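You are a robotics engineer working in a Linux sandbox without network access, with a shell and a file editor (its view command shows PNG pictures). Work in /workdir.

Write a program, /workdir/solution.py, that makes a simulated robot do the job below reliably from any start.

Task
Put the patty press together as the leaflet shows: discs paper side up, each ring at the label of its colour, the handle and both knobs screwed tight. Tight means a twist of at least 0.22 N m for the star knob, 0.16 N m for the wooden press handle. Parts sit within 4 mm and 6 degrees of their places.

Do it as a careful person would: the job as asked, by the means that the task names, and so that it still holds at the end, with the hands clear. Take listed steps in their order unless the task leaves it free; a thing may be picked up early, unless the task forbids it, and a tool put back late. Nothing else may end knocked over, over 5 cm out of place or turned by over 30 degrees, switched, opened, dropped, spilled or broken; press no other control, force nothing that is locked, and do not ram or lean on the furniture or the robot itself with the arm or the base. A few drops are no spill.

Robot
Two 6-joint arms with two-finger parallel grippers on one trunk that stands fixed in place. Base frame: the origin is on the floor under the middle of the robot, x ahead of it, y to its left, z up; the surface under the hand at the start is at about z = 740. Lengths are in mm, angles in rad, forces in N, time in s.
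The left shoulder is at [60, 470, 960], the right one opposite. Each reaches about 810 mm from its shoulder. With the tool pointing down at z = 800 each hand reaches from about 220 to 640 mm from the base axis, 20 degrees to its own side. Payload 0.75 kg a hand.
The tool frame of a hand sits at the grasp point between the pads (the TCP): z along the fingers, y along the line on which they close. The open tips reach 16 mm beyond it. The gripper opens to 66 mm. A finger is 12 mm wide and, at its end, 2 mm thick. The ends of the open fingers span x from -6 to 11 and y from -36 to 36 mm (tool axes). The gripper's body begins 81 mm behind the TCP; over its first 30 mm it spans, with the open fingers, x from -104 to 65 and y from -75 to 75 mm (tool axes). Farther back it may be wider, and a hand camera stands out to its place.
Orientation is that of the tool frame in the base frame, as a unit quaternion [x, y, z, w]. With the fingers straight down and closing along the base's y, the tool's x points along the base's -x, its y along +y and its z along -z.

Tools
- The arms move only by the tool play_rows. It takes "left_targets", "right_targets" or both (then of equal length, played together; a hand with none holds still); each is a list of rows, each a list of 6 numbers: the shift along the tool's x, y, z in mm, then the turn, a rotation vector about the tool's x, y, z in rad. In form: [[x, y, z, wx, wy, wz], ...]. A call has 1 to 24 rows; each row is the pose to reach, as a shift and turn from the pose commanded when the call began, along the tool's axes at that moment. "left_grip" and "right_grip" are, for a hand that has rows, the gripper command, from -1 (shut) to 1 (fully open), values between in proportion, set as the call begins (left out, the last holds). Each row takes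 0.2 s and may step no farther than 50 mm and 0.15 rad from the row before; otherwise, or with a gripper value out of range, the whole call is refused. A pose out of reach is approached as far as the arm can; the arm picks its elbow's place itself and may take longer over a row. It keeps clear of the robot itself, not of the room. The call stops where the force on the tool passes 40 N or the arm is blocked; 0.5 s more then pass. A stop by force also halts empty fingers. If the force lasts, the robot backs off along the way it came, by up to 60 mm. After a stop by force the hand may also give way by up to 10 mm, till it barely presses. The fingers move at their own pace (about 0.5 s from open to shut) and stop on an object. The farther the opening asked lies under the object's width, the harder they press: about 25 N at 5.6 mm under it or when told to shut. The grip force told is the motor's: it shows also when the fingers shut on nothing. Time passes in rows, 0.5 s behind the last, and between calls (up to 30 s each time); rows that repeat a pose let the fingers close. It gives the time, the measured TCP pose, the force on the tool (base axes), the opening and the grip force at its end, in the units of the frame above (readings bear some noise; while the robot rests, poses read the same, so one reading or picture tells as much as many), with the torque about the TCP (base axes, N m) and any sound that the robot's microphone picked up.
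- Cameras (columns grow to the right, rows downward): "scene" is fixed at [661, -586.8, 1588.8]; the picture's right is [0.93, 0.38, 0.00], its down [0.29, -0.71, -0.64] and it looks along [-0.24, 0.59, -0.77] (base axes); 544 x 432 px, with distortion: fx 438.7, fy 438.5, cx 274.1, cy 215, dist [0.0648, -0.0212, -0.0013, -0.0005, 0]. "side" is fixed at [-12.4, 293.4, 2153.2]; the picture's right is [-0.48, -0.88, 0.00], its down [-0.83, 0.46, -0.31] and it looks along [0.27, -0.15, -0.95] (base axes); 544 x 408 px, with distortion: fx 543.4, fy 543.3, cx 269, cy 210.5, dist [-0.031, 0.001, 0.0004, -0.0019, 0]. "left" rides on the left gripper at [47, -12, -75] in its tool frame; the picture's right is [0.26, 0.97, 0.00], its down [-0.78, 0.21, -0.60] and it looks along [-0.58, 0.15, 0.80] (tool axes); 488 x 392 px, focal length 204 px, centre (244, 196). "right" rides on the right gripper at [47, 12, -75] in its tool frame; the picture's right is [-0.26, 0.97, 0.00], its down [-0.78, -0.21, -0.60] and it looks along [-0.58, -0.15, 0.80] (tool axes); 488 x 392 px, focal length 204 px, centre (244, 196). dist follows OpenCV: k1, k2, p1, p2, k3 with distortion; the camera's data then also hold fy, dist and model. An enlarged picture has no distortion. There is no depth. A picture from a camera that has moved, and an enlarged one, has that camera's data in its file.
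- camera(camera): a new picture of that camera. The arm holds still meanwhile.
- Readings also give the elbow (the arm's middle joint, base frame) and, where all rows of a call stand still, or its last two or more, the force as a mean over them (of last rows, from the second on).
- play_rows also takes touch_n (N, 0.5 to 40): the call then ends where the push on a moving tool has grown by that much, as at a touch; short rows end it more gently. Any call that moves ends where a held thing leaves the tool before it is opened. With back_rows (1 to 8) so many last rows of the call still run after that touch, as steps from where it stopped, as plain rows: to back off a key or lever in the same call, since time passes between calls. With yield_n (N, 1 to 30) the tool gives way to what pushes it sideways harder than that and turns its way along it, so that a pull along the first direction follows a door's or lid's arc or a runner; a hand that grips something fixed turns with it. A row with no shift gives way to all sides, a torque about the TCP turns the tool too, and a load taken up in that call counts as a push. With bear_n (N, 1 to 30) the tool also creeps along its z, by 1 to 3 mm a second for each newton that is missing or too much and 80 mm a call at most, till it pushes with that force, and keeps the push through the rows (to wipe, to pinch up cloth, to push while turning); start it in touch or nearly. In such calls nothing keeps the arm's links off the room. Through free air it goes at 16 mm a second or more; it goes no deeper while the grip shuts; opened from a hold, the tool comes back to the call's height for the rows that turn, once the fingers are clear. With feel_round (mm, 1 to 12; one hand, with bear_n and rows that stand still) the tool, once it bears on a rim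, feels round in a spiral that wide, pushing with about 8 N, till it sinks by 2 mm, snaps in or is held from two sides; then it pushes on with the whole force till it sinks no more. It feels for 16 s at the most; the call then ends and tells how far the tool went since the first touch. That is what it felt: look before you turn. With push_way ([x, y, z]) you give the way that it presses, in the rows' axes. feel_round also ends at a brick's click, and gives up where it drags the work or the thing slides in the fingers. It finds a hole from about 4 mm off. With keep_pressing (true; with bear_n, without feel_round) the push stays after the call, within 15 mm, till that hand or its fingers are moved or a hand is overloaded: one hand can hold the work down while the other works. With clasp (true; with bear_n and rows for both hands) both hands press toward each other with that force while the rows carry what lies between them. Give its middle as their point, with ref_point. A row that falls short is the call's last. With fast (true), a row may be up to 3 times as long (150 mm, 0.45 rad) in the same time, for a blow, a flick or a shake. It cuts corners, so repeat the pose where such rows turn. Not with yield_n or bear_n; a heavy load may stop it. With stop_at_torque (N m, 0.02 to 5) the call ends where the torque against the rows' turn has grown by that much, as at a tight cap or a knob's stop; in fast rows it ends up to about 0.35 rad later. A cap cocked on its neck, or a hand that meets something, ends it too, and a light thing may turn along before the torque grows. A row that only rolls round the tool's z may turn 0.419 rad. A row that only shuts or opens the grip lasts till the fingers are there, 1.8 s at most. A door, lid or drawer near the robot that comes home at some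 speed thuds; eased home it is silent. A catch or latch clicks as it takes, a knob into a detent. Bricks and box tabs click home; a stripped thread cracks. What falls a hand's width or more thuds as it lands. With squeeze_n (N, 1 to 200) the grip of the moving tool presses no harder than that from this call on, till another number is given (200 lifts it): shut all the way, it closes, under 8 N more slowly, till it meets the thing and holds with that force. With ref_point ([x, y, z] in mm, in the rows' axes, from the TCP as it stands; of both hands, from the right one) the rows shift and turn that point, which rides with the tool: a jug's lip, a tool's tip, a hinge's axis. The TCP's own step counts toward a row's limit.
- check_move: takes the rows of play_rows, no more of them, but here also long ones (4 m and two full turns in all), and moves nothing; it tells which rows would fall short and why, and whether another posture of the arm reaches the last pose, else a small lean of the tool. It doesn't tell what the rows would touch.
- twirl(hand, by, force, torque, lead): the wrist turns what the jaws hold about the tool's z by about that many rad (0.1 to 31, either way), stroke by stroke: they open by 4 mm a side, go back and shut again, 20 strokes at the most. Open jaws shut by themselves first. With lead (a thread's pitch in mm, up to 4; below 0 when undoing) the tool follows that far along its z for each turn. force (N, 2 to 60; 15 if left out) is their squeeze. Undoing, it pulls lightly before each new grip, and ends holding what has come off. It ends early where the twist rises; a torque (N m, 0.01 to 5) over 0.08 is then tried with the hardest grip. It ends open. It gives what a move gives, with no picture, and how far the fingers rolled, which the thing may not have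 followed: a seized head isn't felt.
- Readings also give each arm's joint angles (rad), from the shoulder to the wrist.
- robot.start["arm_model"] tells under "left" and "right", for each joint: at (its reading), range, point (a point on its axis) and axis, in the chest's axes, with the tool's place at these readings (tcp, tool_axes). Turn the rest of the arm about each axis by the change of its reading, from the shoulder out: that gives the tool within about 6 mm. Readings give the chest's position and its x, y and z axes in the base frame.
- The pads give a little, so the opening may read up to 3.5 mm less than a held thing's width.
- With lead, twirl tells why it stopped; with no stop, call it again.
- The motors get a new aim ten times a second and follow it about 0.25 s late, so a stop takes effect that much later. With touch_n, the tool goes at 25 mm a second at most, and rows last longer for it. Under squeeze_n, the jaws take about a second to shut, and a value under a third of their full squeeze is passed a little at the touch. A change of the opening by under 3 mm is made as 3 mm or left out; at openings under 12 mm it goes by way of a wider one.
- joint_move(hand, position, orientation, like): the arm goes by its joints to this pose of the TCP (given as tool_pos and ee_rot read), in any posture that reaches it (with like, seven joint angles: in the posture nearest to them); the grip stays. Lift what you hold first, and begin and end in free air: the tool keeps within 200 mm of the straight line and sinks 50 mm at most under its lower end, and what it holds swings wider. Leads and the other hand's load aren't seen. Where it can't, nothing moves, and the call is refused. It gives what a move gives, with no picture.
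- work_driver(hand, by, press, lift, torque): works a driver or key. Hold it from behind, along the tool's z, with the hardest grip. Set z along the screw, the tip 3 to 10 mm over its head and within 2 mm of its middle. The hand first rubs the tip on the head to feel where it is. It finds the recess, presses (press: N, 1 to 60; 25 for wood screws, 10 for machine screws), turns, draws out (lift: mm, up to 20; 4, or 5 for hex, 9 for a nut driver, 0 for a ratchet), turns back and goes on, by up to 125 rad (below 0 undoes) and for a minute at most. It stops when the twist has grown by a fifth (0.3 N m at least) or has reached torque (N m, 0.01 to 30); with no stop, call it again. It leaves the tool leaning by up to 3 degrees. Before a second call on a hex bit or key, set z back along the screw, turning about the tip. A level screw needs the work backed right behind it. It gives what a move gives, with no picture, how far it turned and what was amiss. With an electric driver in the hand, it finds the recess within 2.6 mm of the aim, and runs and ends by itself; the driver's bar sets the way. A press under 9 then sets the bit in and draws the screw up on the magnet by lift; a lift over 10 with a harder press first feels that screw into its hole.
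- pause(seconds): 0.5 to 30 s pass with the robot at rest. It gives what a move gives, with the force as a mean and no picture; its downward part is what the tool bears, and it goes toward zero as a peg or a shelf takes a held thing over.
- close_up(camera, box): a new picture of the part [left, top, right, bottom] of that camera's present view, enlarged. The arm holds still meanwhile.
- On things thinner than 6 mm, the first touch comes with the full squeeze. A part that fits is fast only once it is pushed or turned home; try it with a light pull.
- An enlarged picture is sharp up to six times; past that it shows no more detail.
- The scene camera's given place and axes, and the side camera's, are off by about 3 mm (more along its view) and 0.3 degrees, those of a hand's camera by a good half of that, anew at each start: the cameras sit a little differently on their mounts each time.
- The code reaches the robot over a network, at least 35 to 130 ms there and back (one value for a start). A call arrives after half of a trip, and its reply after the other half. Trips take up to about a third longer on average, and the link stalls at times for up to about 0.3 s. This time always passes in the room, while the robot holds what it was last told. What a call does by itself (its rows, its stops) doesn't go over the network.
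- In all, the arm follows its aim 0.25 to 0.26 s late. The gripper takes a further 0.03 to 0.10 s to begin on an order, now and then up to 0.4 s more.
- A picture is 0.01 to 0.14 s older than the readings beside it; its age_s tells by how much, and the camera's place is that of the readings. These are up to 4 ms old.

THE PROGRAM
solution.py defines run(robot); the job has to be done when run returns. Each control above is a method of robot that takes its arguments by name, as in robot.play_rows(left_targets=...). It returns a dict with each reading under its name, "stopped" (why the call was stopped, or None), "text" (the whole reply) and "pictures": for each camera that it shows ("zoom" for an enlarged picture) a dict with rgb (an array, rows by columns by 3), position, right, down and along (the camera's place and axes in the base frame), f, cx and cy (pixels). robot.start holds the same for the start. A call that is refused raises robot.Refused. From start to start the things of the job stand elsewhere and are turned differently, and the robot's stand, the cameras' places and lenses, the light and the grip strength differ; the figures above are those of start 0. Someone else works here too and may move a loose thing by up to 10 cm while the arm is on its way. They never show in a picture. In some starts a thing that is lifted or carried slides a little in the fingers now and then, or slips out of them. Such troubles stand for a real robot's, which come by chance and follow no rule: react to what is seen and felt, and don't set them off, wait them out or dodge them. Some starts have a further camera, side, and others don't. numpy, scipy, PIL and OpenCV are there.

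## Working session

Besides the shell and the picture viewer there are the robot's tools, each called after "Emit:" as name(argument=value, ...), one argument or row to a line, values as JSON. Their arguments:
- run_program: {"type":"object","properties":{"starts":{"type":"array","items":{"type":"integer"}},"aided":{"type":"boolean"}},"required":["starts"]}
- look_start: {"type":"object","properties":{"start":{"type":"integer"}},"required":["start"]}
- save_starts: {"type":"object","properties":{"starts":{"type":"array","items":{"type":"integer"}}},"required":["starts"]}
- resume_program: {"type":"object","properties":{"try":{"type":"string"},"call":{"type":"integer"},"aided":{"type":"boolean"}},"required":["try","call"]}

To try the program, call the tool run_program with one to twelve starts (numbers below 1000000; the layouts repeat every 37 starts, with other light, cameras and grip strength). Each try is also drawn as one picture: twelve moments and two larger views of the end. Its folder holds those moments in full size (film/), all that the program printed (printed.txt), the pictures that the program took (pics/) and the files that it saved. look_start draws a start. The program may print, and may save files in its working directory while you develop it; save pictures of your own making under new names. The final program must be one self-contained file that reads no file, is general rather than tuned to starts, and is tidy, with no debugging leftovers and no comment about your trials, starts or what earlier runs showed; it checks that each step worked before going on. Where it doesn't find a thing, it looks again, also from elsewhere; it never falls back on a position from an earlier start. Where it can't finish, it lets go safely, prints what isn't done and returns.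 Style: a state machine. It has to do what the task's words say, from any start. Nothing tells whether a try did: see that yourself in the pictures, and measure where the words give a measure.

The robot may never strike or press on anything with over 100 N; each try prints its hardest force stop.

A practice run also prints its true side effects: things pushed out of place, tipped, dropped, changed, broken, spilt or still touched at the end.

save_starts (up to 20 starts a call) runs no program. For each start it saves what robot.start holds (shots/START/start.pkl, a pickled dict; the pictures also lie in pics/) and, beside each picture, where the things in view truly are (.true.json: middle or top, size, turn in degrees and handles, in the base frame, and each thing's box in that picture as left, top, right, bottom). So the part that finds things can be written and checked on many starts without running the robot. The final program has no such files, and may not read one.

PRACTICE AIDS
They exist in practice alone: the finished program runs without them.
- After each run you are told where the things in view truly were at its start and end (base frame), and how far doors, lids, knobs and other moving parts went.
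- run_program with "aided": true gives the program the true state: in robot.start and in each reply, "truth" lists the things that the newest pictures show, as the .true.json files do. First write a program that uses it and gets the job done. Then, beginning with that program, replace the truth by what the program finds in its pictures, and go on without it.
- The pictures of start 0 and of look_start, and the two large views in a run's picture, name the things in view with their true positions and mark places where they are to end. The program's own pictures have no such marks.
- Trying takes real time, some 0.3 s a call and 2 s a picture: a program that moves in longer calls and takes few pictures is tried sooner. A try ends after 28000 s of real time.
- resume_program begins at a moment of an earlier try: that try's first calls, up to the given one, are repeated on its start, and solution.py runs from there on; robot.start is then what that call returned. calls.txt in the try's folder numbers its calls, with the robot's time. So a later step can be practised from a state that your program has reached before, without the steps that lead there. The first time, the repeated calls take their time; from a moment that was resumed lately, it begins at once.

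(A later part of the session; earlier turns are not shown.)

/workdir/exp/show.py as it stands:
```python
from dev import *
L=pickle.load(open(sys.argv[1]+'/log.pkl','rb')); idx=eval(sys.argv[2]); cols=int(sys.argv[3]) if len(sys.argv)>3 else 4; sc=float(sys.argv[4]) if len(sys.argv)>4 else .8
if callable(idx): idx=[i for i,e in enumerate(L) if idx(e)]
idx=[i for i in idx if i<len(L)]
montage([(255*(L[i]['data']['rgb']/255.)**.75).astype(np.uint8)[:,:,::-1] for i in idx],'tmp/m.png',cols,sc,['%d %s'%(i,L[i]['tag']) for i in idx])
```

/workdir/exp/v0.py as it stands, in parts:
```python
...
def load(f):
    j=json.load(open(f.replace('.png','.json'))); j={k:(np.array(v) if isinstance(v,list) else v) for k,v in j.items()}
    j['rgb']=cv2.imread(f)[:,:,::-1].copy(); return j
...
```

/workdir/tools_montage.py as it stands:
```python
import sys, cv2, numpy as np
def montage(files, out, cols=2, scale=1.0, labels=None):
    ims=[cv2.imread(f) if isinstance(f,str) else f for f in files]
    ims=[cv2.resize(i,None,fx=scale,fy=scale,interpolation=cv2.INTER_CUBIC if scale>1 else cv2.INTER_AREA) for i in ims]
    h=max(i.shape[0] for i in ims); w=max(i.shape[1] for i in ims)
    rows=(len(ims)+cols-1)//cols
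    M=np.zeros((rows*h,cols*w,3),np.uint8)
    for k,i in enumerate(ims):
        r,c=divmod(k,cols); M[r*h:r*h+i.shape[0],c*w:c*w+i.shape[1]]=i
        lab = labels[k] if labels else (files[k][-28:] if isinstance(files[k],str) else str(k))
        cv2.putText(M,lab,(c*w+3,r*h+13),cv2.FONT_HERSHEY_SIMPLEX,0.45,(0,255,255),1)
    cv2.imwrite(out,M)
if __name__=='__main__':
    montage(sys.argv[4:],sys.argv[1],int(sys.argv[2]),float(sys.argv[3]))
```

Emit:
run_program(
  starts=[0,1,2,4,5,6,7,8,9,13,15,16],
  aided=true,
)

```text
start 0: the program ran to its end; ended at 36 s after 23 calls; force stops 0; side effects: none; picture: runs/014_start0/film.png
truly, at the start (base frame, mm): patty press base middle [478.0, -7.0, 797.0], turned -85.0 degrees; lifter disc middle [325.0, 203.0, 744.0], turned -91.0 degrees; red mould ring middle [529.0, 443.0, 753.0], turned 151.0 degrees; press follower middle [515.0, 260.0, 758.0], turned 180.0 degrees; lifter disc middle [315.0, 286.0, 744.0], turned 29.0 degrees; yellow mould ring middle [403.0, 228.0, 753.0], turned 83.0 degrees; press follower middle [648.0, 298.0, 758.0], turned -125.0 degrees; lifter disc middle [338.0, 406.0, 744.0], turned 63.0 degrees; green mould ring middle [529.0, 334.0, 753.0], turned -94.0 degrees; press follower middle [628.0, 393.0, 758.0], turned 13.0 degrees; press bar middle [329.0, 2.0, 752.0], turned -89.0 degrees; stop sleeve middle [382.0, -221.0, 763.0], turned -53.0 degrees; press spring middle [507.0, -224.0, 755.0], turned 157.0 degrees; stop sleeve middle [383.0, -112.0, 763.0], turned 24.0 degrees; press spring middle [274.0, -159.0, 755.0], turned 51.0 degrees; star knob middle [317.0, -226.0, 752.0], turned -45.0 degrees
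truly, at the end (base frame, mm): patty press base middle [478.0, -7.0, 797.0], turned -85.0 degrees; lifter disc middle [325.0, 203.0, 744.0], turned -91.0 degrees; red mould ring middle [529.0, 443.0, 753.0], turned 151.0 degrees; press follower middle [515.0, 260.0, 758.0], turned 180.0 degrees; lifter disc middle [315.0, 286.0, 744.0], turned 29.0 degrees; yellow mould ring middle [403.0, 228.0, 753.0], turned 83.0 degrees; press follower middle [648.0, 298.0, 758.0], turned -125.0 degrees; lifter disc middle [338.0, 406.0, 744.0], turned 63.0 degrees; green mould ring middle [529.0, 334.0, 753.0], turned -94.0 degrees; press follower middle [628.0, 393.0, 758.0], turned 13.0 degrees; press bar middle [329.0, 2.0, 752.0], turned -89.0 degrees; stop sleeve middle [382.0, -221.0, 763.0], turned -53.0 degrees; press spring middle [507.0, -224.0, 755.0], turned 157.0 degrees; stop sleeve middle [383.0, -112.0, 763.0], turned 24.0 degrees; press spring middle [274.0, -159.0, 755.0], turned 51.0 degrees; star knob middle [317.0, -226.0, 752.0], turned -45.0 degrees
True True

start 1: the program ran to its end; ended at 36 s after 23 calls; force stops 0; side effects: none; picture: runs/014_start1/film.png
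truly, at the start (base frame, mm): patty press base middle [433.0, -48.0, 797.0], turned -89.0 degrees; lifter disc middle [304.0, 190.0, 744.0], turned -111.0 degrees; red mould ring middle [603.0, 313.0, 753.0], turned -167.0 degrees; press follower middle [635.0, 199.0, 758.0], turned 55.0 degrees; lifter disc middle [295.0, 278.0, 744.0], turned -64.0 degrees; yellow mould ring middle [428.0, 179.0, 753.0], turned -92.0 degrees; press follower middle [471.0, 264.0, 758.0], turned -177.0 degrees; lifter disc middle [314.0, 358.0, 744.0], turned -96.0 degrees; green mould ring middle [390.0, 297.0, 753.0], turned -85.0 degrees; press follower middle [504.0, 187.0, 758.0], turned 179.0 degrees; press bar middle [290.0, -50.0, 752.0], turned -90.0 degrees; stop sleeve middle [399.0, -288.0, 763.0], turned -157.0 degrees; press spring middle [661.0, -403.0, 755.0], turned -9.0 degrees; stop sleeve middle [457.0, -285.0, 763.0], turned -16.0 degrees; press spring middle [344.0, -95.0, 755.0], turned -146.0 degrees; star knob middle [321.0, -296.0, 752.0], turned -75.0 degrees
truly, at the end (base frame, mm): patty press base middle [433.0, -48.0, 797.0], turned -89.0 degrees; lifter disc middle [304.0, 190.0, 744.0], turned -111.0 degrees; red mould ring middle [603.0, 313.0, 753.0], turned -167.0 degrees; press follower middle [635.0, 199.0, 758.0], turned 55.0 degrees; lifter disc middle [295.0, 278.0, 744.0], turned -64.0 degrees; yellow mould ring middle [428.0, 179.0, 753.0], turned -92.0 degrees; press follower middle [471.0, 264.0, 758.0], turned -177.0 degrees; lifter disc middle [314.0, 358.0, 744.0], turned -96.0 degrees; green mould ring middle [390.0, 297.0, 753.0], turned -85.0 degrees; press follower middle [504.0, 187.0, 758.0], turned 179.0 degrees; press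 bar middle [290.0, -50.0, 752.0], turned -90.0 degrees; stop sleeve middle [399.0, -288.0, 763.0], turned -157.0 degrees; press spring middle [661.0, -403.0, 755.0], turned -9.0 degrees; stop sleeve middle [457.0, -285.0, 763.0], turned -16.0 degrees; press spring middle [344.0, -95.0, 755.0], turned -146.0 degrees; star knob middle [321.0, -296.0, 752.0], turned -75.0 degrees
True True

start 2: the program ran to its end; ended at 37 s after 23 calls; force stops 0; side effects: none; picture: runs/014_start2/film.png
truly, at the start (base frame, mm): patty press base middle [509.0, -43.0, 797.0], turned -94.0 degrees; lifter disc middle [269.0, 218.0, 744.0], turned -54.0 degrees; red mould ring middle [446.0, 358.0, 753.0], turned -102.0 degrees; press follower middle [581.0, 201.0, 758.0], turned 179.0 degrees; lifter disc middle [369.0, 211.0, 744.0], turned -86.0 degrees; yellow mould ring middle [445.0, 175.0, 753.0], turned -90.0 degrees; press follower middle [681.0, 214.0, 758.0], turned -85.0 degrees; lifter disc middle [346.0, 339.0, 744.0], turned -106.0 degrees; green mould ring middle [462.0, 254.0, 753.0], turned -83.0 degrees; press follower middle [541.0, 319.0, 758.0], turned -80.0 degrees; press bar middle [331.0, 2.0, 752.0], turned -90.0 degrees; stop sleeve middle [341.0, -203.0, 763.0], turned -101.0 degrees; press spring middle [447.0, -451.0, 755.0], turned -82.0 degrees; stop sleeve middle [419.0, -276.0, 763.0], turned -175.0 degrees; press spring middle [469.0, -254.0, 755.0], turned -177.0 degrees; star knob middle [409.0, -206.0, 752.0], turned -99.0 degrees
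truly, at the end (base frame, mm): patty press base middle [509.0, -43.0, 797.0], turned -94.0 degrees; lifter disc middle [269.0, 218.0, 744.0], turned -54.0 degrees; red mould ring middle [446.0, 358.0, 753.0], turned -102.0 degrees; press follower middle [581.0, 201.0, 758.0], turned 179.0 degrees; lifter disc middle [369.0, 211.0, 744.0], turned -86.0 degrees; yellow mould ring middle [445.0, 175.0, 753.0], turned -90.0 degrees; press follower middle [681.0, 214.0, 758.0], turned -85.0 degrees; lifter disc middle [346.0, 339.0, 744.0], turned -106.0 degrees; green mould ring middle [462.0, 254.0, 753.0], turned -83.0 degrees; press follower middle [541.0, 319.0, 758.0], turned -80.0 degrees; press bar middle [331.0, 2.0, 752.0], turned -90.0 degrees; stop sleeve middle [341.0, -203.0, 763.0], turned -101.0 degrees; press spring middle [447.0, -451.0, 755.0], turned -82.0 degrees; stop sleeve middle [419.0, -276.0, 763.0], turned -175.0 degrees; press spring middle [469.0, -254.0, 755.0], turned -177.0 degrees; star knob middle [409.0, -206.0, 752.0], turned -99.0 degrees
True True

start 4: the program ran to its end; ended at 34 s after 23 calls; force stops 0; side effects: none; picture: runs/014_start4/film.png
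truly, at the start (base frame, mm): patty press base middle [514.0, -9.0, 797.0], turned -85.0 degrees; lifter disc middle [345.0, 210.0, 744.0], turned -81.0 degrees; red mould ring middle [557.0, 322.0, 753.0], turned -71.0 degrees; press follower middle [648.0, 311.0, 758.0], turned 35.0 degrees; lifter disc middle [322.0, 299.0, 744.0], turned 23.0 degrees; yellow mould ring middle [534.0, 230.0, 753.0], turned -79.0 degrees; press follower middle [438.0, 208.0, 758.0], turned 93.0 degrees; lifter disc middle [301.0, 406.0, 744.0], turned 166.0 degrees; green mould ring middle [433.0, 351.0, 753.0], turned -74.0 degrees; press follower middle [589.0, 415.0, 758.0], turned -105.0 degrees; press bar middle [395.0, 2.0, 752.0], turned -100.0 degrees; stop sleeve middle [539.0, -240.0, 763.0], turned 95.0 degrees; press spring middle [586.0, -270.0, 755.0], turned 31.0 degrees; stop sleeve middle [363.0, -280.0, 763.0], turned 8.0 degrees; press spring middle [633.0, -251.0, 755.0], turned -153.0 degrees; star knob middle [306.0, -222.0, 752.0], turned -34.0 degrees
truly, at the end (base frame, mm): patty press base middle [514.0, -9.0, 797.0], turned -85.0 degrees; lifter disc middle [345.0, 210.0, 744.0], turned -81.0 degrees; red mould ring middle [557.0, 322.0, 753.0], turned -71.0 degrees; press follower middle [648.0, 311.0, 758.0], turned 35.0 degrees; lifter disc middle [322.0, 299.0, 744.0], turned 23.0 degrees; yellow mould ring middle [534.0, 230.0, 753.0], turned -79.0 degrees; press follower middle [438.0, 208.0, 758.0], turned 93.0 degrees; lifter disc middle [301.0, 406.0, 744.0], turned 166.0 degrees; green mould ring middle [433.0, 351.0, 753.0], turned -74.0 degrees; press follower middle [589.0, 415.0, 758.0], turned -105.0 degrees; press bar middle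 [395.0, 2.0, 752.0], turned -100.0 degrees; stop sleeve middle [539.0, -240.0, 763.0], turned 95.0 degrees; press spring middle [586.0, -270.0, 755.0], turned 31.0 degrees; stop sleeve middle [363.0, -280.0, 763.0], turned 8.0 degrees; press spring middle [633.0, -251.0, 755.0], turned -153.0 degrees; star knob middle [306.0, -222.0, 752.0], turned -34.0 degrees
True True

start 5: the program ran to its end; ended at 35 s after 23 calls; force stops 0; side effects: none; picture: runs/014_start5/film.png
truly, at the start (base frame, mm): patty press base middle [524.0, 9.0, 797.0], turned -89.0 degrees; lifter disc middle [373.0, 234.0, 744.0], turned 114.0 degrees; red mould ring middle [485.0, 463.0, 753.0], turned 47.0 degrees; press follower middle [335.0, 140.0, 758.0], turned -179.0 degrees; lifter disc middle [404.0, 314.0, 744.0], turned 7.0 degrees; yellow mould ring middle [497.0, 222.0, 753.0], turned -99.0 degrees; press follower middle [584.0, 259.0, 758.0], turned -108.0 degrees; lifter disc middle [337.0, 405.0, 744.0], turned -17.0 degrees; green mould ring middle [548.0, 355.0, 753.0], turned -75.0 degrees; press follower middle [637.0, 402.0, 758.0], turned 11.0 degrees; press bar middle [401.0, 8.0, 752.0], turned -91.0 degrees; stop sleeve middle [592.0, -206.0, 763.0], turned -91.0 degrees; press spring middle [494.0, -215.0, 755.0], turned 156.0 degrees; stop sleeve middle [543.0, -205.0, 763.0], turned 107.0 degrees; press spring middle [460.0, -271.0, 755.0], turned 16.0 degrees; star knob middle [351.0, -288.0, 752.0], turned -148.0 degrees
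truly, at the end (base frame, mm): patty press base middle [524.0, 9.0, 797.0], turned -89.0 degrees; lifter disc middle [373.0, 234.0, 744.0], turned 114.0 degrees; red mould ring middle [485.0, 463.0, 753.0], turned 47.0 degrees; press follower middle [335.0, 140.0, 758.0], turned -179.0 degrees; lifter disc middle [404.0, 314.0, 744.0], turned 7.0 degrees; yellow mould ring middle [497.0, 222.0, 753.0], turned -99.0 degrees; press follower middle [584.0, 259.0, 758.0], turned -108.0 degrees; lifter disc middle [337.0, 405.0, 744.0], turned -17.0 degrees; green mould ring middle [548.0, 355.0, 753.0], turned -75.0 degrees; press follower middle [637.0, 402.0, 758.0], turned 11.0 degrees; press bar middle [401.0, 8.0, 752.0], turned -91.0 degrees; stop sleeve middle [592.0, -206.0, 763.0], turned -91.0 degrees; press spring middle [494.0, -215.0, 755.0], turned 156.0 degrees; stop sleeve middle [543.0, -205.0, 763.0], turned 107.0 degrees; press spring middle [460.0, -271.0, 755.0], turned 16.0 degrees; star knob middle [351.0, -288.0, 752.0], turned -148.0 degrees
True True

start 6: the program ran to its end; ended at 35 s after 23 calls; force stops 0; side effects: none; picture: runs/014_start6/film.png
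truly, at the start (base frame, mm): patty press base middle [505.0, -80.0, 797.0], turned -86.0 degrees; lifter disc middle [452.0, 145.0, 744.0], turned 170.0 degrees; red mould ring middle [495.0, 355.0, 753.0], turned -72.0 degrees; press follower middle [751.0, 232.0, 758.0], turned 134.0 degrees; lifter disc middle [416.0, 251.0, 744.0], turned 63.0 degrees; yellow mould ring middle [574.0, 153.0, 753.0], turned -101.0 degrees; press follower middle [655.0, 202.0, 758.0], turned 167.0 degrees; lifter disc middle [401.0, 403.0, 744.0], turned 126.0 degrees; green mould ring middle [517.0, 260.0, 753.0], turned -81.0 degrees; press follower middle [650.0, 350.0, 758.0], turned -112.0 degrees; press bar middle [405.0, -66.0, 752.0], turned -89.0 degrees; stop sleeve middle [599.0, -86.0, 763.0], turned 132.0 degrees; press spring middle [606.0, -413.0, 755.0], turned -132.0 degrees; stop sleeve middle [431.0, -341.0, 763.0], turned -121.0 degrees; press spring middle [596.0, -366.0, 755.0], turned 31.0 degrees; star knob middle [351.0, -288.0, 752.0], turned 9.0 degrees
truly, at the end (base frame, mm): patty press base middle [505.0, -80.0, 797.0], turned -86.0 degrees; lifter disc middle [452.0, 145.0, 744.0], turned 170.0 degrees; red mould ring middle [495.0, 355.0, 753.0], turned -72.0 degrees; press follower middle [751.0, 232.0, 758.0], turned 134.0 degrees; lifter disc middle [416.0, 251.0, 744.0], turned 63.0 degrees; yellow mould ring middle [574.0, 153.0, 753.0], turned -101.0 degrees; press follower middle [655.0, 202.0, 758.0], turned 167.0 degrees; lifter disc middle [401.0, 403.0, 744.0], turned 126.0 degrees; green mould ring middle [517.0, 260.0, 753.0], turned -81.0 degrees; press follower middle [650.0, 350.0, 758.0], turned -112.0 degrees; press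 bar middle [405.0, -66.0, 752.0], turned -89.0 degrees; stop sleeve middle [599.0, -86.0, 763.0], turned 132.0 degrees; press spring middle [606.0, -413.0, 755.0], turned -132.0 degrees; stop sleeve middle [431.0, -341.0, 763.0], turned -121.0 degrees; press spring middle [596.0, -366.0, 755.0], turned 31.0 degrees; star knob middle [351.0, -288.0, 752.0], turned 9.0 degrees
True True

start 7: the program ran to its end; ended at 34 s after 23 calls; force stops 0; side effects: none; picture: runs/014_start7/film.png
truly, at the start (base frame, mm): patty press base middle [445.0, -11.0, 797.0], turned -90.0 degrees; lifter disc middle [373.0, 199.0, 744.0], turned 79.0 degrees; red mould ring middle [531.0, 353.0, 753.0], turned -113.0 degrees; press follower middle [538.0, 237.0, 758.0], turned -81.0 degrees; lifter disc middle [322.0, 296.0, 744.0], turned -169.0 degrees; yellow mould ring middle [451.0, 221.0, 753.0], turned -100.0 degrees; press follower middle [679.0, 302.0, 758.0], turned 154.0 degrees; lifter disc middle [365.0, 381.0, 744.0], turned 117.0 degrees; green mould ring middle [445.0, 322.0, 753.0], turned -87.0 degrees; press follower middle [708.0, 397.0, 758.0], turned 140.0 degrees; press bar middle [300.0, 32.0, 752.0], turned -94.0 degrees; stop sleeve middle [559.0, 57.0, 763.0], turned -105.0 degrees; press spring middle [421.0, -332.0, 755.0], turned -106.0 degrees; stop sleeve middle [291.0, -319.0, 763.0], turned -177.0 degrees; press spring middle [542.0, -393.0, 755.0], turned 163.0 degrees; star knob middle [365.0, -265.0, 752.0], turned -77.0 degrees
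truly, at the end (base frame, mm): patty press base middle [445.0, -11.0, 797.0], turned -90.0 degrees; lifter disc middle [373.0, 199.0, 744.0], turned 79.0 degrees; red mould ring middle [531.0, 353.0, 753.0], turned -113.0 degrees; press follower middle [538.0, 237.0, 758.0], turned -81.0 degrees; lifter disc middle [322.0, 296.0, 744.0], turned -169.0 degrees; yellow mould ring middle [451.0, 221.0, 753.0], turned -100.0 degrees; press follower middle [679.0, 302.0, 758.0], turned 154.0 degrees; lifter disc middle [365.0, 381.0, 744.0], turned 117.0 degrees; green mould ring middle [445.0, 322.0, 753.0], turned -87.0 degrees; press follower middle [708.0, 397.0, 758.0], turned 140.0 degrees; press bar middle [300.0, 32.0, 752.0], turned -94.0 degrees; stop sleeve middle [559.0, 57.0, 763.0], turned -105.0 degrees; press spring middle [421.0, -332.0, 755.0], turned -106.0 degrees; stop sleeve middle [291.0, -319.0, 763.0], turned -177.0 degrees; press spring middle [542.0, -393.0, 755.0], turned 163.0 degrees; star knob middle [365.0, -265.0, 752.0], turned -77.0 degrees
True True

start 8: the program ran to its end; ended at 35 s after 23 calls; force stops 0; side effects: none; picture: runs/014_start8/film.png
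truly, at the start (base frame, mm): patty press base middle [456.0, -97.0, 797.0], turned 80.0 degrees; lifter disc middle [403.0, 131.0, 744.0], turned -64.0 degrees; red mould ring middle [396.0, 309.0, 753.0], turned 138.0 degrees; press follower middle [688.0, 338.0, 758.0], turned 97.0 degrees; lifter disc middle [361.0, 213.0, 744.0], turned -90.0 degrees; yellow mould ring middle [488.0, 128.0, 753.0], turned -78.0 degrees; press follower middle [528.0, 237.0, 758.0], turned -96.0 degrees; lifter disc middle [288.0, 303.0, 744.0], turned 105.0 degrees; green mould ring middle [445.0, 215.0, 753.0], turned -90.0 degrees; press follower middle [639.0, 253.0, 758.0], turned -152.0 degrees; press bar middle [311.0, -74.0, 752.0], turned -95.0 degrees; stop sleeve middle [636.0, -357.0, 763.0], turned 138.0 degrees; press spring middle [399.0, -507.0, 755.0], turned 56.0 degrees; stop sleeve middle [476.0, -405.0, 763.0], turned 35.0 degrees; press spring middle [294.0, -288.0, 755.0], turned -116.0 degrees; star knob middle [364.0, -363.0, 752.0], turned 180.0 degrees
truly, at the end (base frame, mm): patty press base middle [456.0, -97.0, 797.0], turned 80.0 degrees; lifter disc middle [403.0, 131.0, 744.0], turned -64.0 degrees; red mould ring middle [396.0, 309.0, 753.0], turned 138.0 degrees; press follower middle [688.0, 338.0, 758.0], turned 97.0 degrees; lifter disc middle [361.0, 213.0, 744.0], turned -90.0 degrees; yellow mould ring middle [488.0, 128.0, 753.0], turned -78.0 degrees; press follower middle [528.0, 237.0, 758.0], turned -96.0 degrees; lifter disc middle [288.0, 303.0, 744.0], turned 105.0 degrees; green mould ring middle [445.0, 215.0, 753.0], turned -90.0 degrees; press follower middle [639.0, 253.0, 758.0], turned -152.0 degrees; press bar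 middle [311.0, -74.0, 752.0], turned -95.0 degrees; stop sleeve middle [636.0, -357.0, 763.0], turned 138.0 degrees; press spring middle [399.0, -507.0, 755.0], turned 56.0 degrees; stop sleeve middle [476.0, -405.0, 763.0], turned 35.0 degrees; press spring middle [294.0, -288.0, 755.0], turned -116.0 degrees; star knob middle [364.0, -363.0, 752.0], turned 180.0 degrees
True True

start 9: the program ran to its end; ended at 36 s after 23 calls; force stops 0; side effects: none; picture: runs/014_start9/film.png
truly, at the start (base frame, mm): patty press base middle [516.0, -134.0, 797.0], turned -91.0 degrees; lifter disc middle [413.0, 67.0, 744.0], turned 7.0 degrees; red mould ring middle [624.0, 238.0, 753.0], turned -88.0 degrees; press follower middle [338.0, 312.0, 758.0], turned 7.0 degrees; lifter disc middle [367.0, 153.0, 744.0], turned 115.0 degrees; yellow mould ring middle [502.0, 96.0, 753.0], turned 71.0 degrees; press follower middle [616.0, 123.0, 758.0], turned 79.0 degrees; lifter disc middle [469.0, 303.0, 744.0], turned -109.0 degrees; green mould ring middle [507.0, 180.0, 753.0], turned -91.0 degrees; press follower middle [723.0, 264.0, 758.0], turned -21.0 degrees; press bar middle [379.0, -145.0, 752.0], turned 79.0 degrees; stop sleeve middle [493.0, -476.0, 763.0], turned 156.0 degrees; press spring middle [585.0, -411.0, 755.0], turned -47.0 degrees; stop sleeve middle [538.0, -383.0, 763.0], turned -93.0 degrees; press spring middle [676.0, -517.0, 755.0], turned 124.0 degrees; star knob middle [365.0, -344.0, 752.0], turned -127.0 degrees
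truly, at the end (base frame, mm): patty press base middle [516.0, -134.0, 797.0], turned -91.0 degrees; lifter disc middle [413.0, 67.0, 744.0], turned 7.0 degrees; red mould ring middle [624.0, 238.0, 753.0], turned -88.0 degrees; press follower middle [338.0, 312.0, 758.0], turned 7.0 degrees; lifter disc middle [367.0, 153.0, 744.0], turned 115.0 degrees; yellow mould ring middle [502.0, 96.0, 753.0], turned 71.0 degrees; press follower middle [616.0, 123.0, 758.0], turned 79.0 degrees; lifter disc middle [469.0, 303.0, 744.0], turned -109.0 degrees; green mould ring middle [507.0, 180.0, 753.0], turned -91.0 degrees; press follower middle [723.0, 264.0, 758.0], turned -21.0 degrees; press bar middle [379.0, -145.0, 752.0], turned 79.0 degrees; stop sleeve middle [493.0, -476.0, 763.0], turned 156.0 degrees; press spring middle [585.0, -411.0, 755.0], turned -47.0 degrees; stop sleeve middle [538.0, -383.0, 763.0], turned -93.0 degrees; press spring middle [676.0, -517.0, 755.0], turned 124.0 degrees; star knob middle [365.0, -344.0, 752.0], turned -127.0 degrees
True True

start 13: the program ran to its end; ended at 34 s after 23 calls; force stops 0; side effects: none; picture: runs/014_start13/film.png
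truly, at the start (base frame, mm): patty press base middle [430.0, -49.0, 797.0], turned 90.0 degrees; lifter disc middle [363.0, 177.0, 744.0], turned 83.0 degrees; red mould ring middle [532.0, 360.0, 753.0], turned 76.0 degrees; press follower middle [523.0, 264.0, 758.0], turned -97.0 degrees; lifter disc middle [300.0, 266.0, 744.0], turned -89.0 degrees; yellow mould ring middle [462.0, 165.0, 753.0], turned -106.0 degrees; press follower middle [599.0, 232.0, 758.0], turned -160.0 degrees; lifter disc middle [370.0, 259.0, 744.0], turned 172.0 degrees; green mould ring middle [445.0, 265.0, 753.0], turned -90.0 degrees; press follower middle [663.0, 336.0, 758.0], turned 77.0 degrees; press bar middle [304.0, -40.0, 752.0], turned -93.0 degrees; stop sleeve middle [366.0, -268.0, 763.0], turned 156.0 degrees; press spring middle [480.0, -431.0, 755.0], turned 3.0 degrees; stop sleeve middle [435.0, -265.0, 763.0], turned 162.0 degrees; press spring middle [540.0, -357.0, 755.0], turned 166.0 degrees; star knob middle [306.0, -269.0, 752.0], turned -91.0 degrees
truly, at the end (base frame, mm): patty press base middle [430.0, -49.0, 797.0], turned 90.0 degrees; lifter disc middle [363.0, 177.0, 744.0], turned 83.0 degrees; red mould ring middle [532.0, 360.0, 753.0], turned 76.0 degrees; press follower middle [523.0, 264.0, 758.0], turned -97.0 degrees; lifter disc middle [300.0, 266.0, 744.0], turned -89.0 degrees; yellow mould ring middle [462.0, 165.0, 753.0], turned -106.0 degrees; press follower middle [599.0, 232.0, 758.0], turned -160.0 degrees; lifter disc middle [370.0, 259.0, 744.0], turned 172.0 degrees; green mould ring middle [445.0, 265.0, 753.0], turned -90.0 degrees; press follower middle [663.0, 336.0, 758.0], turned 77.0 degrees; press bar middle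 [304.0, -40.0, 752.0], turned -93.0 degrees; stop sleeve middle [366.0, -268.0, 763.0], turned 156.0 degrees; press spring middle [480.0, -431.0, 755.0], turned 3.0 degrees; stop sleeve middle [435.0, -265.0, 763.0], turned 162.0 degrees; press spring middle [540.0, -357.0, 755.0], turned 166.0 degrees; star knob middle [306.0, -269.0, 752.0], turned -91.0 degrees
True True

start 15: the program ran to its end; ended at 36 s after 23 calls; force stops 0; side effects: none; picture: runs/014_start15/film.png
truly, at the start (base frame, mm): patty press base middle [479.0, -221.0, 797.0], turned -76.0 degrees; lifter disc middle [372.0, 145.0, 744.0], turned -96.0 degrees; red mould ring middle [446.0, 302.0, 753.0], turned -140.0 degrees; press follower middle [413.0, 63.0, 758.0], turned 77.0 degrees; lifter disc middle [355.0, 215.0, 744.0], turned -90.0 degrees; yellow mould ring middle [500.0, 68.0, 753.0], turned -79.0 degrees; press follower middle [608.0, 316.0, 758.0], turned 105.0 degrees; lifter disc middle [285.0, 239.0, 744.0], turned 165.0 degrees; green mould ring middle [445.0, 215.0, 753.0], turned -90.0 degrees; press follower middle [552.0, 213.0, 758.0], turned -50.0 degrees; press bar middle [327.0, -56.0, 752.0], turned -86.0 degrees; stop sleeve middle [546.0, -487.0, 763.0], turned 109.0 degrees; press spring middle [452.0, -501.0, 755.0], turned -88.0 degrees; stop sleeve middle [497.0, -437.0, 763.0], turned 153.0 degrees; press spring middle [384.0, -457.0, 755.0], turned 161.0 degrees; star knob middle [355.0, -325.0, 752.0], turned 118.0 degrees
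truly, at the end (base frame, mm): patty press base middle [479.0, -221.0, 797.0], turned -76.0 degrees; lifter disc middle [372.0, 145.0, 744.0], turned -96.0 degrees; red mould ring middle [446.0, 302.0, 753.0], turned -140.0 degrees; press follower middle [413.0, 63.0, 758.0], turned 77.0 degrees; lifter disc middle [355.0, 215.0, 744.0], turned -90.0 degrees; yellow mould ring middle [500.0, 68.0, 753.0], turned -79.0 degrees; press follower middle [608.0, 316.0, 758.0], turned 105.0 degrees; lifter disc middle [285.0, 239.0, 744.0], turned 165.0 degrees; green mould ring middle [445.0, 215.0, 753.0], turned -90.0 degrees; press follower middle [552.0, 213.0, 758.0], turned -50.0 degrees; press bar middle [327.0, -56.0, 752.0], turned -86.0 degrees; stop sleeve middle [546.0, -487.0, 763.0], turned 109.0 degrees; press spring middle [452.0, -501.0, 755.0], turned -88.0 degrees; stop sleeve middle [497.0, -437.0, 763.0], turned 153.0 degrees; press spring middle [384.0, -457.0, 755.0], turned 161.0 degrees; star knob middle [355.0, -325.0, 752.0], turned 118.0 degrees
True True

start 16: the program ran to its end; ended at 35 s after 23 calls; force stops 0; side effects: none; picture: runs/014_start16/film.png
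truly, at the start (base frame, mm): patty press base middle [396.0, -47.0, 797.0], turned 98.0 degrees; lifter disc middle [351.0, 169.0, 744.0], turned -81.0 degrees; red mould ring middle [529.0, 358.0, 753.0], turned -102.0 degrees; press follower middle [522.0, -63.0, 758.0], turned -103.0 degrees; lifter disc middle [456.0, 271.0, 744.0], turned -166.0 degrees; yellow mould ring middle [514.0, 182.0, 753.0], turned -91.0 degrees; press follower middle [528.0, 100.0, 758.0], turned -102.0 degrees; lifter disc middle [425.0, 363.0, 744.0], turned -157.0 degrees; green mould ring middle [658.0, 259.0, 753.0], turned 97.0 degrees; press follower middle [307.0, 250.0, 758.0], turned -81.0 degrees; press bar middle [293.0, -105.0, 752.0], turned -89.0 degrees; stop sleeve middle [511.0, -213.0, 763.0], turned -166.0 degrees; press spring middle [542.0, -121.0, 755.0], turned -151.0 degrees; stop sleeve middle [355.0, -373.0, 763.0], turned 138.0 degrees; press spring middle [376.0, -424.0, 755.0], turned 39.0 degrees; star knob middle [314.0, -300.0, 752.0], turned 28.0 degrees
truly, at the end (base frame, mm): patty press base middle [396.0, -47.0, 797.0], turned 98.0 degrees; lifter disc middle [351.0, 169.0, 744.0], turned -81.0 degrees; red mould ring middle [529.0, 358.0, 753.0], turned -102.0 degrees; press follower middle [522.0, -63.0, 758.0], turned -103.0 degrees; lifter disc middle [456.0, 271.0, 744.0], turned -166.0 degrees; yellow mould ring middle [514.0, 182.0, 753.0], turned -91.0 degrees; press follower middle [528.0, 100.0, 758.0], turned -102.0 degrees; lifter disc middle [425.0, 363.0, 744.0], turned -157.0 degrees; green mould ring middle [658.0, 259.0, 753.0], turned 97.0 degrees; press follower middle [307.0, 250.0, 758.0], turned -81.0 degrees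; press bar middle [293.0, -105.0, 752.0], turned -89.0 degrees; stop sleeve middle [511.0, -213.0, 763.0], turned -166.0 degrees; press spring middle [542.0, -121.0, 755.0], turned -151.0 degrees; stop sleeve middle [355.0, -373.0, 763.0], turned 138.0 degrees; press spring middle [376.0, -424.0, 755.0], turned 39.0 degrees; star knob middle [314.0, -300.0, 752.0], turned 28.0 degrees
True True
```

```bash
cd /workdir; ./py -c "
from dev import *
ims=[];names=[]
for n in (0,1,2,4,5,6,7,8,9,13,15,16):
    L=pickle.load(open(f'runs/014_start{n}/log.pkl','rb')); ims.append((255*(L[0]['data']['rgb']/255.)**.8).astype(np.uint8)[:,:,::-1]); names.append(str(n))
montage(ims,'tmp/m.png',4,0.72,names)
"
```

```text
(no output)
```

View /workdir/tmp/m.png

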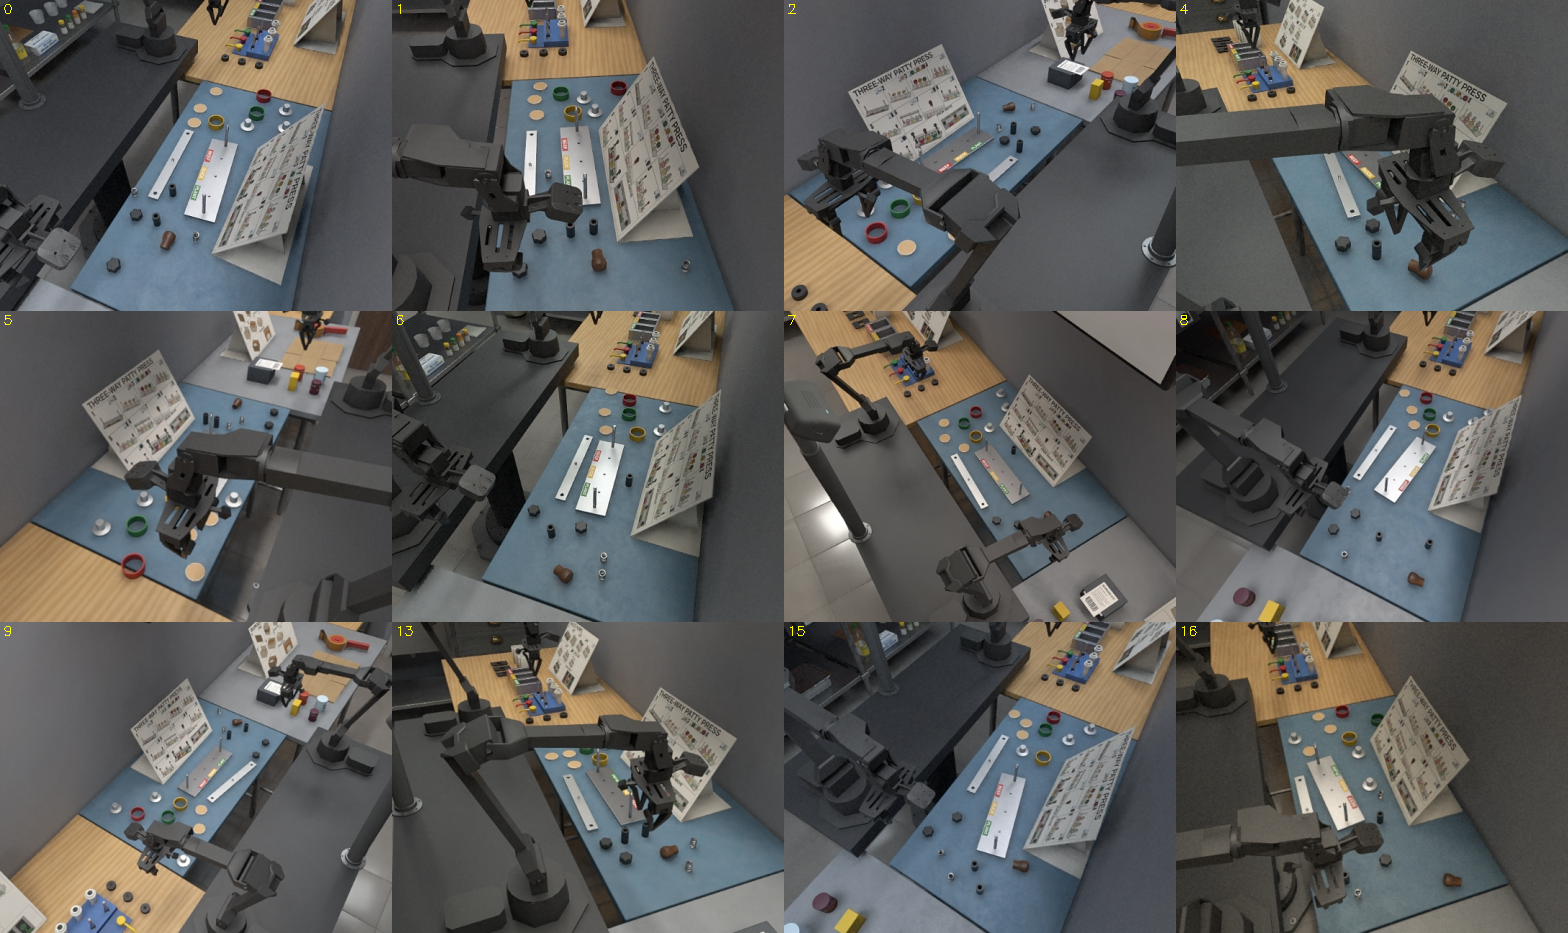

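```bash
cd /workdir; ./py exp/show.py runs/014_start6 "range(2,12)" 4 0.75; ./py -c "
from dev import *
ims=[];names=[]
L=pickle.load(open(f'runs/014_start6/log.pkl','rb'))
for e in L:
    if e['cam']!='scene' and e['data']['f']<300: ims.append((255*(e['data']['rgb']/255.)**.8).astype(np.uint8)[:,:,::-1]); names.append(e['cam'])
montage(ims,'tmp/m.png',4,0.8,names)
"
```

```text
(no output)
```

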